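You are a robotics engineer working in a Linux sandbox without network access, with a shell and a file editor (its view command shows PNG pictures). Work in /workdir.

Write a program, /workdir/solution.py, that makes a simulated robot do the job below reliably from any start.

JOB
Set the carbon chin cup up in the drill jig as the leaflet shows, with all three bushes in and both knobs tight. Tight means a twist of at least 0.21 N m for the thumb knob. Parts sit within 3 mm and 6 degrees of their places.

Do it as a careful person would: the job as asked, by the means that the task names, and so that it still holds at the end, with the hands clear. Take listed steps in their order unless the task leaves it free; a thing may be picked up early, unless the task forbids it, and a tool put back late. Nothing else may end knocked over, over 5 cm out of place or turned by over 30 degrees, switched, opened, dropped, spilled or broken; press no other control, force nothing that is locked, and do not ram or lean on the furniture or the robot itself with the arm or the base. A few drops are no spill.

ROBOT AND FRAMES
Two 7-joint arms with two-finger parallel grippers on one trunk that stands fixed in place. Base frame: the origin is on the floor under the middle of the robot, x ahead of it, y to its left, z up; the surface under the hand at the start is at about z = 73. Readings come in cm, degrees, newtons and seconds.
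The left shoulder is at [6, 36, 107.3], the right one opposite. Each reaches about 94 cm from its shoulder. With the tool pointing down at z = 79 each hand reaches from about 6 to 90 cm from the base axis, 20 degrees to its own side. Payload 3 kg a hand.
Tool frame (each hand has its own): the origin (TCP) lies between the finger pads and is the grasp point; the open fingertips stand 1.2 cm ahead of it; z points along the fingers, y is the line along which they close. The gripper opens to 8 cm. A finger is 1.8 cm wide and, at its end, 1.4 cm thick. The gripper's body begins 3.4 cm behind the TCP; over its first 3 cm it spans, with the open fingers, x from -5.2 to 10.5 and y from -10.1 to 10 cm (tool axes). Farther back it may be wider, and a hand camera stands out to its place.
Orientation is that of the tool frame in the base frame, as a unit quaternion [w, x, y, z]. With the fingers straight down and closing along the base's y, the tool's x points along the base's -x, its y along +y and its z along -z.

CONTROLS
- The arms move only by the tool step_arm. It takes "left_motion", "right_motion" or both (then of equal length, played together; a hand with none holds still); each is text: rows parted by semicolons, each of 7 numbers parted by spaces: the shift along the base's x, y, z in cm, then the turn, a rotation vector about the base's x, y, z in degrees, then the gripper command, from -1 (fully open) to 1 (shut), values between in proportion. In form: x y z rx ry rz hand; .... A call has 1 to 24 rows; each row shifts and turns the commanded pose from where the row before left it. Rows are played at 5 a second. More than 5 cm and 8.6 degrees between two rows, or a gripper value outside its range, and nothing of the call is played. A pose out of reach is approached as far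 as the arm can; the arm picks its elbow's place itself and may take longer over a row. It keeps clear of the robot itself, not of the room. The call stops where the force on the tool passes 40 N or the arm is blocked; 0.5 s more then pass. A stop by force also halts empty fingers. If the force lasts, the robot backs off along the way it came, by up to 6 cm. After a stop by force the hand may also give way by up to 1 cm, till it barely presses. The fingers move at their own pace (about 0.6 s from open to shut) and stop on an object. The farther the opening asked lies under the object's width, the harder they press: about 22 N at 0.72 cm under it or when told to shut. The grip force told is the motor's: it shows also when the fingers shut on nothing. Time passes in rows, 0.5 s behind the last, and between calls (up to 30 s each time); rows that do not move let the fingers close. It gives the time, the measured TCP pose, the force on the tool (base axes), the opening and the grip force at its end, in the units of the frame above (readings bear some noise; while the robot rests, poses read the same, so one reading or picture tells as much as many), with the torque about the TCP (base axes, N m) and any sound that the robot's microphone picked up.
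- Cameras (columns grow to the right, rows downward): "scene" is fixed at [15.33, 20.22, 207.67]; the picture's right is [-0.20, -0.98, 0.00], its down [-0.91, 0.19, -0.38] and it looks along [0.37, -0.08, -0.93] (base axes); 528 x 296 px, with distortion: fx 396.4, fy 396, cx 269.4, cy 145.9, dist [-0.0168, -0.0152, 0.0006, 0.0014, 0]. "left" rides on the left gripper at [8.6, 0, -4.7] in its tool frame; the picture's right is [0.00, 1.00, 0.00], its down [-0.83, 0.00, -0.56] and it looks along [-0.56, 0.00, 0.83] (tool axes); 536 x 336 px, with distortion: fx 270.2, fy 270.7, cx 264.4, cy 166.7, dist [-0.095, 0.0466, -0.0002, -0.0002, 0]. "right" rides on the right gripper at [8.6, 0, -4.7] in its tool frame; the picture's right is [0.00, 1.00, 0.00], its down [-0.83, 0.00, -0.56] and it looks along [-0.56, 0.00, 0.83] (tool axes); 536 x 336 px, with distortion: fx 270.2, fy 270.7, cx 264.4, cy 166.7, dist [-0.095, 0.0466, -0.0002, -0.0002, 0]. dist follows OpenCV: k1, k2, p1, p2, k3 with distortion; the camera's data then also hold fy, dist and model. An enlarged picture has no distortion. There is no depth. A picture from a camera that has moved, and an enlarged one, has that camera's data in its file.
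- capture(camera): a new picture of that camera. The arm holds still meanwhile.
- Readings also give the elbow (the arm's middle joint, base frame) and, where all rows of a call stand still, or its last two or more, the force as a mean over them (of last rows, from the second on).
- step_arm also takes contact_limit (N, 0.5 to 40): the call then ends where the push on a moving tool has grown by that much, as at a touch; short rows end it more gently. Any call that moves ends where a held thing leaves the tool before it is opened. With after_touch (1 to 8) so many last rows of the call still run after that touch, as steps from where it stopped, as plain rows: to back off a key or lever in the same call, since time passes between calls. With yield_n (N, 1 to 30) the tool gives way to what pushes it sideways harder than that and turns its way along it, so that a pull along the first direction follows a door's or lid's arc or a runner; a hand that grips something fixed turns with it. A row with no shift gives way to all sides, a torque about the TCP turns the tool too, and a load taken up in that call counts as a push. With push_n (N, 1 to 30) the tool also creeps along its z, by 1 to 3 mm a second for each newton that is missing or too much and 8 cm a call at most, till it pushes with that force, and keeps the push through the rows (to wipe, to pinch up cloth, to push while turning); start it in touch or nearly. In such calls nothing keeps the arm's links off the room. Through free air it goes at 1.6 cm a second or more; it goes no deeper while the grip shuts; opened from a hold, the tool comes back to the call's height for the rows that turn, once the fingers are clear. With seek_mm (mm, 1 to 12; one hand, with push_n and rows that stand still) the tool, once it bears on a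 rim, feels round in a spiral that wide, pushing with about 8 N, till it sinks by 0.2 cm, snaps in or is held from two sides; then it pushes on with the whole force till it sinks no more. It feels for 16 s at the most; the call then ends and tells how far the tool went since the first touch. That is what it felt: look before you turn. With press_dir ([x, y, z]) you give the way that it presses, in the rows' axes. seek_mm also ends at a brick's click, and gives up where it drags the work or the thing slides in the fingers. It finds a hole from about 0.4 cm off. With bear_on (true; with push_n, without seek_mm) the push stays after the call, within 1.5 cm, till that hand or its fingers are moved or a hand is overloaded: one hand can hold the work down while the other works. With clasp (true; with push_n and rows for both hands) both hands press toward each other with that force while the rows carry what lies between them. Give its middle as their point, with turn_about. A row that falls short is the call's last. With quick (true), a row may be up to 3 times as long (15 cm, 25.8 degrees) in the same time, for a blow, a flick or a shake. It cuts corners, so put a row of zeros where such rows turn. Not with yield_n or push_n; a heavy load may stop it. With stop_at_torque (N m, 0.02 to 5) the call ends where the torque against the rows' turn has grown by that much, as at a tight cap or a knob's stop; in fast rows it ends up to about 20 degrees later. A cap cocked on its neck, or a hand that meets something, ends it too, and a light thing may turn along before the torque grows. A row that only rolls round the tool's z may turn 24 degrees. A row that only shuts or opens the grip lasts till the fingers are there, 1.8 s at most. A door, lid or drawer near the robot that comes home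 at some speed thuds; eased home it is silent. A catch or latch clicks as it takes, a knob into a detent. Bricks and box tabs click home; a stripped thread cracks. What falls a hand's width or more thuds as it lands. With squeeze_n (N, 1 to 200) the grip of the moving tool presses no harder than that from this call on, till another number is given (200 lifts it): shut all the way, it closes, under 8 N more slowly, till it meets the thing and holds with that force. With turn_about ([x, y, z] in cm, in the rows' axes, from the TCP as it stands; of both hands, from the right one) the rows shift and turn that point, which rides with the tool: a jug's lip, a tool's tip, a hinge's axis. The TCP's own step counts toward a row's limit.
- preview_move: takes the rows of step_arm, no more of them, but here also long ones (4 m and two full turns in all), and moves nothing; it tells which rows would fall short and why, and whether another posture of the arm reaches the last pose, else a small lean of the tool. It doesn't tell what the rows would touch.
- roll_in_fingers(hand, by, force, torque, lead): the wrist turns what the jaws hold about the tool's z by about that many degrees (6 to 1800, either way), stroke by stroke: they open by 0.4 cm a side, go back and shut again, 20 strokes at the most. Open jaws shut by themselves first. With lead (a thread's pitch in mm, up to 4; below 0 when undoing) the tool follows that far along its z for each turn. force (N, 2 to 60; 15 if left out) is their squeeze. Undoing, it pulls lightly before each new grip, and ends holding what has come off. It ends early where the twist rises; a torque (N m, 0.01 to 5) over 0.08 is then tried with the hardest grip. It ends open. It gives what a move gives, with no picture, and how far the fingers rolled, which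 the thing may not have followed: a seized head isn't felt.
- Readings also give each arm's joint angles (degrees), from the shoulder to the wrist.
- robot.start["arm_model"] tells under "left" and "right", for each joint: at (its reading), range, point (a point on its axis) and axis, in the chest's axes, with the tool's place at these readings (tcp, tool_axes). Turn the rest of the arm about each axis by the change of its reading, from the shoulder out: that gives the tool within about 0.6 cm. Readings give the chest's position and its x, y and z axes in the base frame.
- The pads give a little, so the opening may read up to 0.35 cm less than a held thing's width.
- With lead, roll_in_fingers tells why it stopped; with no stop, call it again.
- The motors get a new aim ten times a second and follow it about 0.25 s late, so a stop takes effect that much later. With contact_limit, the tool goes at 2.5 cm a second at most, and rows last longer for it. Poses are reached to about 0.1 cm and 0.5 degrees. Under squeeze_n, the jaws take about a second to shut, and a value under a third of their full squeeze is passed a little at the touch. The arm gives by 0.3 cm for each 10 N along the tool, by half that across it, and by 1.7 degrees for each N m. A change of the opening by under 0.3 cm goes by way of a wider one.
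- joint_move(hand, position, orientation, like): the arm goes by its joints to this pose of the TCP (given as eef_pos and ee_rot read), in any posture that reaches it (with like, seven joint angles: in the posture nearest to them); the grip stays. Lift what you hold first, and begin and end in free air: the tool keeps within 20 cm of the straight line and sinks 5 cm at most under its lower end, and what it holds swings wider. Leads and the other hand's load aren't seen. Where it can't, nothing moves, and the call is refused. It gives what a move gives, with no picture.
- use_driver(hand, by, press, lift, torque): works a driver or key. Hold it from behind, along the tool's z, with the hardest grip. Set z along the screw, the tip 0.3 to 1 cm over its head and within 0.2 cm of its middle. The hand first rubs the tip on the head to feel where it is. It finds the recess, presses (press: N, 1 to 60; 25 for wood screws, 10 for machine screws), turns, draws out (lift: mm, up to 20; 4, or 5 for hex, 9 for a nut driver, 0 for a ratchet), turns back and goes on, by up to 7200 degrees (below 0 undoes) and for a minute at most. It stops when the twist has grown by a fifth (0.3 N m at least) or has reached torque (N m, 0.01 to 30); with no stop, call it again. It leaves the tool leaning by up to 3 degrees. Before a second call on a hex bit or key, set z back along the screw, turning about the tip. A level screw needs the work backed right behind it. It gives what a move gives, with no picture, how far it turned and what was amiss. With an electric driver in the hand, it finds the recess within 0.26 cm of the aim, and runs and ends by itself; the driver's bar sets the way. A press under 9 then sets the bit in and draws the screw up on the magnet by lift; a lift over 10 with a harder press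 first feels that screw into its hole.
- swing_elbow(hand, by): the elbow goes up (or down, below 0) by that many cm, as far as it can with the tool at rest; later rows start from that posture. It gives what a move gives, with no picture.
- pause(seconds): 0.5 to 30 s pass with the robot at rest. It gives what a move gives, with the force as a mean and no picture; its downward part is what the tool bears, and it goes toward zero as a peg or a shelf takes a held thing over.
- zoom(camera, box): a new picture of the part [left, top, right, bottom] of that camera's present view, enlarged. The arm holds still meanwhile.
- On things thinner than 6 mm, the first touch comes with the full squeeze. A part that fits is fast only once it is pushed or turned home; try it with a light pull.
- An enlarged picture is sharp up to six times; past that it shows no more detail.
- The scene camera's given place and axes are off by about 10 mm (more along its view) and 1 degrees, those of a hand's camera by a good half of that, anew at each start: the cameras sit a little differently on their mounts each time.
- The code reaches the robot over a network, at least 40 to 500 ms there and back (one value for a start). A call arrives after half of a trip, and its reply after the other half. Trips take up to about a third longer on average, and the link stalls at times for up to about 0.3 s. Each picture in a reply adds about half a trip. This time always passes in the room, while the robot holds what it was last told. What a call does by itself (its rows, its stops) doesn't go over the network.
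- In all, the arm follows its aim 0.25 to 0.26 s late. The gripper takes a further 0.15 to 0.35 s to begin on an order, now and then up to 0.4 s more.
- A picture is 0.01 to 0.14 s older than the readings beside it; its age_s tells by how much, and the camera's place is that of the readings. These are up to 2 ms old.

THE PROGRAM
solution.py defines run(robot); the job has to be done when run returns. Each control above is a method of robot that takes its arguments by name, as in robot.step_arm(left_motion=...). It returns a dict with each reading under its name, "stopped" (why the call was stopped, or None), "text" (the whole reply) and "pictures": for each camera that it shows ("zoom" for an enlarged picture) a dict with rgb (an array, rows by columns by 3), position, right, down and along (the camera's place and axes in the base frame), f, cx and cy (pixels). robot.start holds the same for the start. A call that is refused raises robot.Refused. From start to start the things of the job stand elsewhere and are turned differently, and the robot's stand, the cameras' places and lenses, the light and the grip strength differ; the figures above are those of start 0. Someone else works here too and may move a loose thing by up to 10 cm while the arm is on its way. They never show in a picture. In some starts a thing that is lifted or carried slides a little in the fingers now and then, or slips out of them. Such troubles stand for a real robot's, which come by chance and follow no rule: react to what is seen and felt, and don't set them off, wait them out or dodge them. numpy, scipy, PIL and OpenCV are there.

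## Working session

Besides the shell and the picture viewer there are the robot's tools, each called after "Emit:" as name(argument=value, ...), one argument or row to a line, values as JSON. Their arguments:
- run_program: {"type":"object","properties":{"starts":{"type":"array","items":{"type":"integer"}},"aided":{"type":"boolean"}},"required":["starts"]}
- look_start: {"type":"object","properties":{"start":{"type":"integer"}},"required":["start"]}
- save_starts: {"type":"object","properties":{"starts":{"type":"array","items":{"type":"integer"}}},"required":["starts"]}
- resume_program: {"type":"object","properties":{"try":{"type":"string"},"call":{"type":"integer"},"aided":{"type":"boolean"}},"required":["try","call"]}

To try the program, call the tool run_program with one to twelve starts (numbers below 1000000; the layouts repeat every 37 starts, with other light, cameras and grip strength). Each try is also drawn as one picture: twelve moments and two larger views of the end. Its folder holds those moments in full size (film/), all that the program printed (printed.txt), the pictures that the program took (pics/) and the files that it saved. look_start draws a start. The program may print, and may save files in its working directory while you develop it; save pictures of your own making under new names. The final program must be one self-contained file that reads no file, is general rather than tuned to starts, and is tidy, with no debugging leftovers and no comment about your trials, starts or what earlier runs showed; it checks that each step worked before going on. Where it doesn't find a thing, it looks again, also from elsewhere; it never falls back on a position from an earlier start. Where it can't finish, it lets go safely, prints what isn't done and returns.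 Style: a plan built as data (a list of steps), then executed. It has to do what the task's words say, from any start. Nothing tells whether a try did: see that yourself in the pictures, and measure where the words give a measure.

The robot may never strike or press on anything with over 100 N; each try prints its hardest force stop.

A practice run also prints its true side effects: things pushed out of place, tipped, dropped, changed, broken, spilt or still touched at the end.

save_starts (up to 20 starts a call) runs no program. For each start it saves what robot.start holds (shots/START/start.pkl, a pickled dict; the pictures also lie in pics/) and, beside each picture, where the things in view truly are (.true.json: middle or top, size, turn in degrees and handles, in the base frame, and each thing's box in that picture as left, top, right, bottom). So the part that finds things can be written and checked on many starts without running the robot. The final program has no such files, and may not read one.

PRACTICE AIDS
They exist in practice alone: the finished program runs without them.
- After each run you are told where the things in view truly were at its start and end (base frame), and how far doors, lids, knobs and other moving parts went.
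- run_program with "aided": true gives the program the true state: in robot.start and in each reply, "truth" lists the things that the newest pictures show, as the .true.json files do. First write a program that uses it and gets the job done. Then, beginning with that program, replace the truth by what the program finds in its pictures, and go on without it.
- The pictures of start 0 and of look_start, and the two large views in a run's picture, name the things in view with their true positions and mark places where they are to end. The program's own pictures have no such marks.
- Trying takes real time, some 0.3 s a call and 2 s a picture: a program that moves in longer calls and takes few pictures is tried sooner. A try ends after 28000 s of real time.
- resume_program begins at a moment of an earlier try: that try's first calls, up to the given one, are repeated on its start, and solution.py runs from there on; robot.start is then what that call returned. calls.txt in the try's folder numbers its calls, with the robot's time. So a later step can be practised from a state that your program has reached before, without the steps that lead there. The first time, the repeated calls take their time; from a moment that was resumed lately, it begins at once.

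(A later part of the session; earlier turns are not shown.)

Emit:
run_program(
  starts=[2,3,4,7,8,9,11,13,14,15,17,18],
  aided=true,
)

```text
start 2: the program ran to its end; ended at 122 s after 91 calls; force stops 0; side effects: none; picture: runs/008_start2/film.png
truly, at the start (base frame, cm): dowel pin middle [50.6, 35.5, 75.8], turned 100.0 degrees; dowel pin middle [52.2, 17.6, 75.8], turned 154.0 degrees; green form middle [68.3, 48.1, 76.1], turned 2.0 degrees; carbon chin cup middle [71.2, 38.6, 75.5], turned 180.0 degrees; drill template middle [68.1, -15.5, 74.6], turned -86.0 degrees; red drill bush middle [55.3, -32.7, 73.9], turned -163.0 degrees; yellow drill bush middle [72.3, 8.3, 75.2], turned -117.0 degrees; red drill bush middle [48.2, -25.0, 75.2], turned 120.0 degrees; thumb knob middle [43.6, 14.5, 74.2], turned 146.0 degrees; thumb knob middle [75.1, -18.6, 75.1], turned -85.0 degrees; drill jig base middle [59.3, 12.0, 78.7], turned -90.0 degrees; drill jig kit board middle [60.8, 12.0, 74.2], turned -90.0 degrees
truly, at the end (base frame, cm): dowel pin middle [50.6, 35.5, 75.8], turned 100.0 degrees; dowel pin middle [52.2, 17.6, 75.8], turned 154.0 degrees; green form middle [68.3, 48.1, 76.1], turned 2.0 degrees; carbon chin cup middle [71.2, 38.6, 75.5], turned 180.0 degrees; drill template middle [68.1, -15.5, 74.6], turned -86.0 degrees; red drill bush middle [55.3, -32.7, 73.9], turned -163.0 degrees; yellow drill bush middle [72.3, 8.3, 75.2], turned -117.0 degrees; red drill bush middle [48.2, -25.0, 75.2], turned 120.0 degrees; thumb knob middle [43.6, 14.5, 74.2], turned 146.0 degrees; thumb knob middle [75.1, -18.6, 75.1], turned -85.0 degrees; drill jig base middle [59.3, 12.0, 78.7], turned -90.0 degrees

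start 3: the program ran to its end; ended at 126 s after 91 calls; force stops 0; side effects: none; picture: runs/008_start3/film.png
truly, at the start (base frame, cm): dowel pin middle [82.7, 29.5, 75.8], turned 88.0 degrees; dowel pin middle [55.4, 28.7, 75.8], turned -34.0 degrees; green form middle [74.4, 44.3, 76.1], turned -84.0 degrees; carbon chin cup middle [60.2, 36.6, 75.5], turned 26.0 degrees; drill template middle [75.9, -19.8, 74.6], turned 99.0 degrees; red drill bush middle [58.4, -33.6, 74.2], turned 50.0 degrees; yellow drill bush middle [52.0, -11.1, 73.9], turned -63.0 degrees; red drill bush middle [53.9, -5.7, 74.2], turned 91.0 degrees; thumb knob middle [55.4, -28.4, 75.1], turned 42.0 degrees; thumb knob middle [67.4, -32.1, 74.2], turned 104.0 degrees; drill jig base middle [69.3, 7.0, 78.7], turned -90.0 degrees; drill jig kit board middle [70.8, 7.0, 74.2], turned -90.0 degrees; drill jig leaflet middle [100.1, 18.4, 86.3], turned -92.0 degrees
truly, at the end (base frame, cm): dowel pin middle [82.7, 29.5, 75.8], turned 88.0 degrees; dowel pin middle [55.4, 28.7, 75.8], turned -34.0 degrees; green form middle [74.4, 44.3, 76.1], turned -84.0 degrees; carbon chin cup middle [60.2, 36.6, 75.5], turned 26.0 degrees; drill template middle [75.9, -19.8, 74.6], turned 99.0 degrees; red drill bush middle [58.4, -33.6, 74.2], turned 50.0 degrees; yellow drill bush middle [52.0, -11.1, 73.9], turned -63.0 degrees; red drill bush middle [53.9, -5.7, 74.2], turned 91.0 degrees; thumb knob middle [55.4, -28.4, 75.1], turned 42.0 degrees; thumb knob middle [67.4, -32.1, 74.2], turned 104.0 degrees

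start 4: the program ran to its end; ended at 135 s after 91 calls; force stops 0; side effects: none; picture: runs/008_start4/film.png
truly, at the start (base frame, cm): dowel pin middle [55.1, 29.6, 75.8], turned -99.0 degrees; dowel pin middle [56.3, 18.6, 75.8], turned -100.0 degrees; green form middle [75.7, 12.9, 76.1], turned 73.0 degrees; carbon chin cup middle [48.2, 4.7, 75.2], turned 109.0 degrees; drill template middle [82.4, -29.2, 74.6], turned -164.0 degrees; red drill bush middle [55.1, -3.1, 75.2], turned 21.0 degrees; yellow drill bush middle [62.2, -38.6, 75.2], turned 28.0 degrees; red drill bush middle [58.4, -43.1, 74.2], turned 117.0 degrees; thumb knob middle [77.2, -20.8, 75.1], turned 97.0 degrees; thumb knob middle [66.7, -20.6, 75.1], turned -148.0 degrees; drill jig base middle [64.3, -3.0, 78.7], turned -90.0 degrees; drill jig kit board middle [65.8, -3.0, 74.2], turned -90.0 degrees
truly, at the end (base frame, cm): dowel pin middle [55.1, 29.6, 75.8], turned -99.0 degrees; dowel pin middle [56.3, 18.6, 75.8], turned -100.0 degrees; green form middle [75.7, 12.9, 76.1], turned 73.0 degrees; carbon chin cup middle [48.2, 4.7, 75.2], turned 109.0 degrees; drill template middle [82.4, -29.2, 74.6], turned -164.0 degrees; red drill bush middle [55.1, -3.1, 75.2], turned 21.0 degrees; yellow drill bush middle [62.2, -38.6, 75.2], turned 28.0 degrees; red drill bush middle [58.4, -43.1, 74.2], turned 117.0 degrees; thumb knob middle [77.2, -20.8, 75.1], turned 97.0 degrees; thumb knob middle [66.7, -20.6, 75.1], turned -148.0 degrees

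start 7: the program ran to its end; ended at 107 s after 92 calls; force stops 0; side effects: none; picture: runs/008_start7/film.png
truly, at the start (base frame, cm): dowel pin middle [63.7, -13.3, 75.8], turned -67.0 degrees; green form middle [65.0, 13.7, 76.1], turned 3.0 degrees; carbon chin cup middle [64.4, 28.4, 75.5], turned -124.0 degrees; drill template middle [66.7, -37.7, 74.6], turned 177.0 degrees; red drill bush middle [68.3, 2.8, 75.2], turned -108.0 degrees; yellow drill bush middle [46.7, -17.0, 75.2], turned 61.0 degrees; red drill bush middle [37.8, -33.0, 74.2], turned -45.0 degrees; thumb knob middle [38.7, -6.3, 74.2], turned 63.0 degrees; thumb knob middle [47.4, -40.3, 75.1], turned 6.0 degrees; drill jig base middle [54.3, -3.0, 78.7], turned -90.0 degrees; drill jig kit board middle [55.8, -3.0, 74.2], turned -90.0 degrees; drill jig leaflet middle [88.8, -5.9, 86.3], turned -76.0 degrees
truly, at the end (base frame, cm): dowel pin middle [63.7, -13.3, 75.8], turned -67.0 degrees; green form middle [65.0, 13.7, 76.1], turned 3.0 degrees; carbon chin cup middle [64.4, 28.4, 75.5], turned -124.0 degrees; drill template middle [66.7, -37.7, 74.6], turned 177.0 degrees; red drill bush middle [68.3, 2.8, 75.2], turned -108.0 degrees; yellow drill bush middle [46.7, -17.0, 75.2], turned 61.0 degrees; red drill bush middle [37.8, -33.0, 74.2], turned -45.0 degrees; thumb knob middle [47.4, -40.3, 75.1], turned 6.0 degrees; drill jig base middle [54.3, -3.0, 78.7], turned -90.0 degrees

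start 8: the program ran to its end; ended at 111 s after 91 calls; force stops 0; side effects: none; picture: runs/008_start8/film.png
truly, at the start (base frame, cm): dowel pin middle [83.7, 31.9, 75.8], turned 21.0 degrees; dowel pin middle [50.7, 20.5, 74.8], turned 169.0 degrees; green form middle [77.9, 43.2, 76.1], turned -154.0 degrees; carbon chin cup middle [53.6, 8.2, 75.2], turned -86.0 degrees; drill template middle [85.9, -21.1, 74.6], turned 172.0 degrees; red drill bush middle [78.3, 14.4, 75.2], turned -160.0 degrees; yellow drill bush middle [66.0, -22.8, 75.2], turned -105.0 degrees; red drill bush middle [56.7, -0.4, 75.2], turned 127.0 degrees; thumb knob middle [71.1, -16.7, 75.1], turned 91.0 degrees; thumb knob middle [54.9, -9.0, 75.1], turned -133.0 degrees; drill jig base middle [69.3, 7.0, 78.7], turned -90.0 degrees; drill jig kit board middle [70.8, 7.0, 74.2], turned -90.0 degrees
truly, at the end (base frame, cm): dowel pin middle [83.7, 31.9, 75.8], turned 21.0 degrees; dowel pin middle [50.7, 20.5, 74.8], turned 169.0 degrees; green form middle [77.9, 43.2, 76.1], turned -154.0 degrees; carbon chin cup middle [53.6, 8.2, 75.2], turned -86.0 degrees; drill template middle [85.9, -21.1, 74.6], turned 172.0 degrees; red drill bush middle [78.3, 14.4, 75.2], turned -160.0 degrees; yellow drill bush middle [66.0, -22.8, 75.2], turned -105.0 degrees; red drill bush middle [56.7, -0.4, 75.2], turned 127.0 degrees; thumb knob middle [71.1, -16.7, 75.1], turned 91.0 degrees; thumb knob middle [54.9, -9.0, 75.1], turned -133.0 degrees

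start 9: the program ran to its end; ended at 129 s after 91 calls; force stops 0; side effects: none; picture: runs/008_start9/film.png
truly, at the start (base frame, cm): dowel pin middle [61.3, 33.9, 75.8], turned -166.0 degrees; dowel pin middle [72.3, 17.7, 75.8], turned -92.0 degrees; green form middle [50.3, 31.5, 76.1], turned 175.0 degrees; carbon chin cup middle [44.4, 22.5, 75.4], turned 2.0 degrees; drill template middle [42.5, -16.9, 73.6], turned 90.0 degrees; red drill bush middle [72.3, -13.3, 75.2], turned 5.0 degrees; yellow drill bush middle [52.5, -39.5, 75.2], turned 32.0 degrees; red drill bush middle [60.8, -37.9, 75.2], turned -52.0 degrees; thumb knob middle [43.7, -36.8, 74.2], turned 139.0 degrees; thumb knob middle [75.0, -23.2, 75.1], turned 26.0 degrees; drill jig base middle [59.3, -3.0, 78.7], turned -90.0 degrees; drill jig kit board middle [60.8, -3.0, 74.2], turned -90.0 degrees; drill jig leaflet middle [92.8, 1.1, 86.3], turned -99.0 degrees
truly, at the end (base frame, cm): dowel pin middle [61.3, 33.9, 75.8], turned -166.0 degrees; dowel pin middle [72.3, 17.7, 75.8], turned -92.0 degrees; green form middle [50.3, 31.5, 76.1], turned 175.0 degrees; carbon chin cup middle [44.4, 22.5, 75.4], turned 2.0 degrees; drill template middle [42.5, -16.9, 73.6], turned 90.0 degrees; red drill bush middle [72.3, -13.3, 75.2], turned 5.0 degrees; yellow drill bush middle [52.5, -39.5, 75.2], turned 32.0 degrees; red drill bush middle [60.8, -37.9, 75.2], turned -52.0 degrees; thumb knob middle [43.7, -36.8, 74.2], turned 139.0 degrees; thumb knob middle [75.0, -23.2, 75.1], turned 26.0 degrees

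start 11: the program ran to its end; ended at 111 s after 91 calls; force stops 0; side effects: none; picture: runs/008_start11/film.png
truly, at the start (base frame, cm): dowel pin middle [74.5, 3.3, 75.8], turned 160.0 degrees; dowel pin middle [76.3, 26.5, 75.8], turned -101.0 degrees; green form middle [77.5, 38.8, 76.1], turned 95.0 degrees; carbon chin cup middle [48.2, 4.4, 75.2], turned -127.0 degrees; drill template middle [77.0, -26.7, 74.6], turned -104.0 degrees; red drill bush middle [46.4, -6.0, 74.2], turned 12.0 degrees; yellow drill bush middle [77.8, 0.9, 75.2], turned 1.0 degrees; red drill bush middle [50.0, -12.2, 75.2], turned -24.0 degrees; thumb knob middle [78.6, 10.8, 75.1], turned 26.0 degrees; thumb knob middle [48.7, -29.5, 74.4], turned -71.0 degrees; drill jig base middle [64.3, 7.0, 78.7], turned -90.0 degrees; drill jig kit board middle [65.8, 7.0, 74.2], turned -90.0 degrees
truly, at the end (base frame, cm): dowel pin middle [74.5, 3.3, 75.8], turned 160.0 degrees; dowel pin middle [76.3, 26.5, 75.8], turned -101.0 degrees; green form middle [77.5, 38.8, 76.1], turned 95.0 degrees; carbon chin cup middle [48.2, 4.4, 75.2], turned -127.0 degrees; drill template middle [77.0, -26.7, 74.6], turned -104.0 degrees; red drill bush middle [46.4, -6.0, 74.2], turned 12.0 degrees; yellow drill bush middle [77.8, 0.9, 75.2], turned 1.0 degrees; red drill bush middle [50.0, -12.2, 75.2], turned -24.0 degrees; thumb knob middle [78.6, 10.8, 75.1], turned 26.0 degrees; thumb knob middle [48.7, -29.5, 74.4], turned -71.0 degrees

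start 13: the program ran to its end; ended at 137 s after 91 calls; force stops 0; side effects: none; picture: runs/008_start13/film.png
truly, at the start (base frame, cm): dowel pin middle [60.2, 23.4, 75.8], turned 81.0 degrees; dowel pin middle [50.6, -15.9, 75.8], turned -26.0 degrees; green form middle [71.0, 12.0, 76.1], turned -110.0 degrees; carbon chin cup middle [47.5, 3.5, 75.5], turned 144.0 degrees; drill template middle [78.1, -33.6, 74.4], turned -70.0 degrees; red drill bush middle [78.4, -9.6, 73.9], turned -90.0 degrees; yellow drill bush middle [67.0, -33.3, 75.2], turned 109.0 degrees; red drill bush middle [46.4, -42.8, 74.2], turned -39.0 degrees; thumb knob middle [57.9, -23.9, 75.1], turned 29.0 degrees; thumb knob middle [64.8, -23.6, 75.1], turned 134.0 degrees; drill jig base middle [59.3, -3.0, 78.7], turned -90.0 degrees; drill jig kit board middle [60.8, -3.0, 74.2], turned -90.0 degrees; drill jig leaflet middle [89.8, 2.9, 86.3], turned -89.0 degrees
truly, at the end (base frame, cm): dowel pin middle [60.2, 23.4, 75.8], turned 81.0 degrees; dowel pin middle [50.6, -15.9, 75.8], turned -26.0 degrees; green form middle [71.0, 12.0, 76.1], turned -110.0 degrees; carbon chin cup middle [47.5, 3.5, 75.5], turned 144.0 degrees; drill template middle [78.1, -33.6, 74.4], turned -70.0 degrees; red drill bush middle [78.4, -9.6, 73.9], turned -90.0 degrees; yellow drill bush middle [67.0, -33.3, 75.2], turned 109.0 degrees; red drill bush middle [46.4, -42.8, 74.2], turned -39.0 degrees; thumb knob middle [57.9, -23.9, 75.1], turned 29.0 degrees; thumb knob middle [64.8, -23.6, 75.1], turned 134.0 degrees

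start 14: the program ran to its end; ended at 111 s after 91 calls; force stops 0; side effects: none; picture: runs/008_start14/film.png
truly, at the start (base frame, cm): dowel pin middle [49.2, 0.7, 74.8], turned 105.0 degrees; dowel pin middle [54.3, 3.9, 75.8], turned -166.0 degrees; green form middle [74.8, 29.9, 76.1], turned -102.0 degrees; carbon chin cup middle [48.4, 26.4, 75.2], turned 94.0 degrees; drill template middle [77.3, -29.6, 74.6], turned 0.0 degrees; red drill bush middle [52.4, -38.1, 74.2], turned -69.0 degrees; yellow drill bush middle [66.7, -22.0, 75.2], turned 132.0 degrees; red drill bush middle [47.5, -33.3, 74.2], turned 2.0 degrees; thumb knob middle [47.4, -4.7, 74.1], turned -166.0 degrees; thumb knob middle [84.3, -19.5, 74.1], turned -58.0 degrees; drill jig base middle [64.3, 2.0, 78.7], turned -90.0 degrees; drill jig kit board middle [65.8, 2.0, 74.2], turned -90.0 degrees; drill jig leaflet middle [96.3, 14.2, 86.3], turned -92.0 degrees
truly, at the end (base frame, cm): dowel pin middle [54.3, 3.9, 75.8], turned -166.0 degrees; green form middle [74.8, 29.9, 76.1], turned -102.0 degrees; carbon chin cup middle [48.4, 26.4, 75.2], turned 94.0 degrees; drill template middle [77.3, -29.6, 74.6], turned 0.0 degrees; red drill bush middle [52.4, -38.1, 74.2], turned -69.0 degrees; yellow drill bush middle [66.7, -22.0, 75.2], turned 132.0 degrees; red drill bush middle [47.5, -33.3, 74.2], turned 2.0 degrees; thumb knob middle [47.4, -4.7, 74.1], turned -166.0 degrees; thumb knob middle [84.3, -19.5, 74.1], turned -58.0 degrees

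start 15: the program ran to its end; ended at 102 s after 91 calls; force stops 0; side effects: none; picture: runs/008_start15/film.png
truly, at the start (base frame, cm): dowel pin middle [48.3, 22.9, 74.8], turned -35.0 degrees; dowel pin middle [46.6, 5.0, 74.8], turned 144.0 degrees; green form middle [58.1, 39.6, 76.1], turned 27.0 degrees; carbon chin cup middle [64.6, 27.6, 75.5], turned -95.0 degrees; drill template middle [76.3, -22.5, 74.6], turned -90.0 degrees; red drill bush middle [82.6, -22.4, 74.2], turned 135.0 degrees; yellow drill bush middle [56.2, -41.2, 74.3], turned -107.0 degrees; red drill bush middle [74.1, 3.2, 75.2], turned -89.0 degrees; thumb knob middle [51.0, 12.4, 75.1], turned -157.0 degrees; thumb knob middle [48.1, -9.8, 74.1], turned -135.0 degrees; drill jig base middle [64.3, 2.0, 78.7], turned -90.0 degrees; drill jig kit board middle [65.8, 2.0, 74.2], turned -90.0 degrees
truly, at the end (base frame, cm): dowel pin middle [48.3, 22.9, 74.8], turned -35.0 degrees; dowel pin middle [46.6, 5.0, 74.8], turned 144.0 degrees; green form middle [58.1, 39.6, 76.1], turned 27.0 degrees; carbon chin cup middle [64.6, 27.6, 75.5], turned -95.0 degrees; drill template middle [76.3, -22.5, 74.6], turned -90.0 degrees; red drill bush middle [82.6, -22.4, 74.2], turned 135.0 degrees; yellow drill bush middle [56.2, -41.2, 74.3], turned -107.0 degrees; red drill bush middle [74.1, 3.2, 75.2], turned -89.0 degrees; thumb knob middle [51.0, 12.4, 75.1], turned -157.0 degrees; thumb knob middle [48.1, -9.8, 74.1], turned -135.0 degrees

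start 17: the program ran to its end; ended at 101 s after 91 calls; force stops 0; side effects: none; picture: runs/008_start17/film.png
truly, at the start (base frame, cm): dowel pin middle [68.9, 48.0, 75.8], turned 69.0 degrees; dowel pin middle [54.9, -0.9, 75.8], turned -91.0 degrees; green form middle [81.7, 47.5, 76.1], turned -96.0 degrees; carbon chin cup middle [56.3, 40.1, 75.5], turned -56.0 degrees; drill template middle [67.2, -24.1, 74.6], turned 90.0 degrees; red drill bush middle [53.9, 6.1, 74.2], turned 160.0 degrees; yellow drill bush middle [56.3, -20.5, 75.2], turned 25.0 degrees; red drill bush middle [51.9, 16.1, 74.2], turned 134.0 degrees; thumb knob middle [68.3, -4.3, 75.1], turned 37.0 degrees; thumb knob middle [52.9, -8.5, 74.6], turned -121.0 degrees; drill jig base middle [69.3, 12.0, 78.7], turned -90.0 degrees; drill jig kit board middle [70.8, 12.0, 74.2], turned -90.0 degrees
truly, at the end (base frame, cm): dowel pin middle [68.9, 48.0, 75.8], turned 69.0 degrees; dowel pin middle [54.9, -0.9, 75.8], turned -91.0 degrees; green form middle [81.7, 47.5, 76.1], turned -96.0 degrees; carbon chin cup middle [56.3, 40.1, 75.5], turned -56.0 degrees; drill template middle [67.2, -24.1, 74.6], turned 90.0 degrees; red drill bush middle [53.9, 6.1, 74.2], turned 160.0 degrees; yellow drill bush middle [56.3, -20.5, 75.2], turned 25.0 degrees; red drill bush middle [51.9, 16.1, 74.2], turned 134.0 degrees; thumb knob middle [68.3, -4.3, 75.1], turned 37.0 degrees; thumb knob middle [52.9, -8.5, 74.6], turned -121.0 degrees

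start 18: the program ran to its end; ended at 149 s after 94 calls; force stops 0; side effects: none; picture: runs/008_start18/film.png
truly, at the start (base frame, cm): dowel pin middle [76.0, 41.4, 75.8], turned 144.0 degrees; dowel pin middle [54.1, 10.8, 74.8], turned 101.0 degrees; green form middle [68.3, 56.5, 75.8], turned -178.0 degrees; carbon chin cup middle [68.3, 42.9, 75.5], turned 132.0 degrees; drill template middle [83.4, -13.4, 74.6], turned -113.0 degrees; red drill bush middle [68.7, -6.5, 75.2], turned -78.0 degrees; yellow drill bush middle [70.6, -2.9, 75.2], turned -26.0 degrees; red drill bush middle [83.6, 13.1, 75.2], turned 176.0 degrees; thumb knob middle [59.2, 8.5, 75.1], turned 92.0 degrees; thumb knob middle [62.5, -23.8, 74.6], turned -138.0 degrees; drill jig base middle [69.3, 17.0, 78.7], turned -90.0 degrees; drill jig kit board middle [70.8, 17.0, 74.2], turned -90.0 degrees
truly, at the end (base frame, cm): dowel pin middle [76.0, 41.4, 75.8], turned 144.0 degrees; dowel pin middle [54.1, 10.8, 74.8], turned 101.0 degrees; green form middle [68.3, 56.5, 75.8], turned -178.0 degrees; carbon chin cup middle [68.3, 42.9, 75.5], turned 132.0 degrees; drill template middle [83.4, -13.4, 74.6], turned -113.0 degrees; red drill bush middle [68.7, -6.5, 75.2], turned -78.0 degrees; yellow drill bush middle [70.6, -2.9, 75.2], turned -26.0 degrees; red drill bush middle [83.6, 13.1, 75.2], turned 176.0 degrees; thumb knob middle [59.2, 8.5, 75.1], turned 92.0 degrees; thumb knob middle [62.5, -23.8, 74.6], turned -138.0 degrees; drill jig base middle [69.3, 17.0, 78.7], turned -90.0 degrees
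```

```bash
cd /workdir; tail -qn1 runs/008*/log.txt; grep -h STOP runs/008*/log.txt | cut -c1-200; awk '{for(i=1;i<=NF;i++) if($i=="err" && ($(i+1)>0.6 || $(i+2)>1.5)) print FILENAME,$0}' runs/008*/log.txt | cut -c1-200 | head -30
```

```text
real 151.40777897834778 cpu 1.938994269
real 167.43794703483582 cpu 1.867638816
real 149.1314616203308 cpu 1.745887368
real 137.330872297287 cpu 2.125387384
real 142.16442608833313 cpu 1.956567902
real 177.67010116577148 cpu 2.078346586
real 151.11694931983948 cpu 2.06056446
real 153.26019430160522 cpu 1.972742659
real 155.55036973953247 cpu 1.776076077
real 144.8896987438202 cpu 1.829537623
real 146.94842290878296 cpu 1.988014818
real 163.10392308235168 cpu 1.881543871
STOP stopped in row 6 (left hand): the arm was blocked; the commanded pose is now the measured one
runs/008_start17/log.txt left [69.3 57.4 97. ] -90 0 err 4.5 0.0 [-24.1, 24.4, 10.3, 100.7, -5.2, 55.4, -101.7]
runs/008_start17/log.txt right [69.3 18.6 97. ] 90 0 err 5.6 0.2 [31.8, 68.1, 21.7, 27.1, -20.1, 86.4, -48.4]
runs/008_start18/log.txt right [66.8 12.7 99.9] 60 -9 err 1.1 4.1 [36.4, 62.6, 10.6, 30.3, -11.4, 94.3, -15.0]
runs/008_start18/log.txt right [69.3 -0.4 94.8] 90 24 err 0.1 3.1 [5.5, 36.0, 24.0, 93.1, 14.1, 43.8, -72.8]
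runs/008_start18/log.txt right [72.8  9.6 98.8] 115 0 err 1.1 3.2 [29.9, 67.0, 13.2, 25.8, -10.4, 87.0, -77.0]
runs/008_start18/log.txt left [69.3 62.4 97. ] -90 0 err 8.6 0.3 [-21.7, 24.7, 6.7, 99.9, -3.1, 55.5, -103.8]
runs/008_start18/log.txt right [69.3 23.6 97. ] 90 0 err 10.7 0.1 [34.4, 66.3, 11.2, 28.7, -10.3, 85.3, -50.3]
runs/008_start3/log.txt right [69.3 13.6 97. ] 90 0 err 0.7 0.4 [32.0, 69.4, 23.0, 24.0, -21.3, 88.1, -48.6]
runs/008_start7/log.txt left [ 45  45 100] 0 0 err 12.2 21.9 [-112.3, 20.4, 113.5, 143.5, -26.1, 47.0, -1.2]
runs/008_start8/log.txt right [69.3 13.6 97. ] 90 0 err 1.0 0.2 [32.7, 65.9, 15.7, 29.5, -14.3, 85.5, -49.8]
```

```bash
cd /workdir; cat > dev/show.py <<'E'
import pickle,sys,numpy as np,cv2
def grid(ims,out,cols,scale=1.0):
    h=max(i.shape[0] for i in ims); w=max(i.shape[1] for i in ims)
    W=np.zeros((h*((len(ims)+cols-1)//cols),w*cols,3),np.uint8)
    for k,i in enumerate(ims):
        if i.ndim==2: i=np.dstack([i]*3)
        W[(k//cols)*h:(k//cols)*h+i.shape[0],(k%cols)*w:(k%cols)*w+i.shape[1]]=np.clip(i,0,255)
    if scale!=1: W=cv2.resize(W,None,fx=scale,fy=scale,interpolation=cv2.INTER_AREA if scale<1 else cv2.INTER_CUBIC)
    cv2.imwrite(out,W[...,::-1])
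def load(s): return pickle.load(open(f'/workdir/runs/008_start{s}/data.pkl','rb'))
E
python3 - <<'E'
import sys; sys.path.insert(0,'dev')
from show import *
D=load(9)
grid([d['pic']['rgb'] for d in D['data'] if d['tag'] in('survey','front','find')][:15],'pics/a.png',3)
print([ (d['pic']['f'],d['pic']['cx'],d['pic']['cy']) for d in D['data'] if d['tag']=='survey'][:2])
E
grep -B4 -A2 STOP runs/008_start7/log.txt
```

```text
[(256.8, 264.2, 164.4), (256.8, 264.2, 164.4)]
left [38.  24.5 89.2] -59 2 err 0.2 0.1 [-6.6, -17.0, 30.6, 167.0, 21.2, 27.8, -54.6]
left [36.1 20.1 89.2] 11 2 err 0.1 0.3 [-15.2, -21.2, 51.8, 166.1, 31.4, 30.1, 18.4]
left [58.7 12.1 92.7] 14 2 err 0.3 0.0 [-23.6, 24.1, 49.9, 120.2, -27.4, 45.7, 57.3]
left [61.3 19.1 92.7] -56 2 err 0.2 0.4 [-42.9, 31.4, 63.0, 119.7, -36.1, 49.4, -14.9]
STOP stopped in row 6 (left hand): the arm was blocked; the commanded pose is now the measured one
left [ 45  45 100] 0 0 err 12.2 21.9 [-112.3, 20.4, 113.5, 143.5, -26.1, 47.0, -1.2]
right [ 43.7 -42.3  88.5] 29 2 err 0.2 0.2 [22.1, -8.3, -34.2, 160.1, -8.1, 25.6, -33.8]
```

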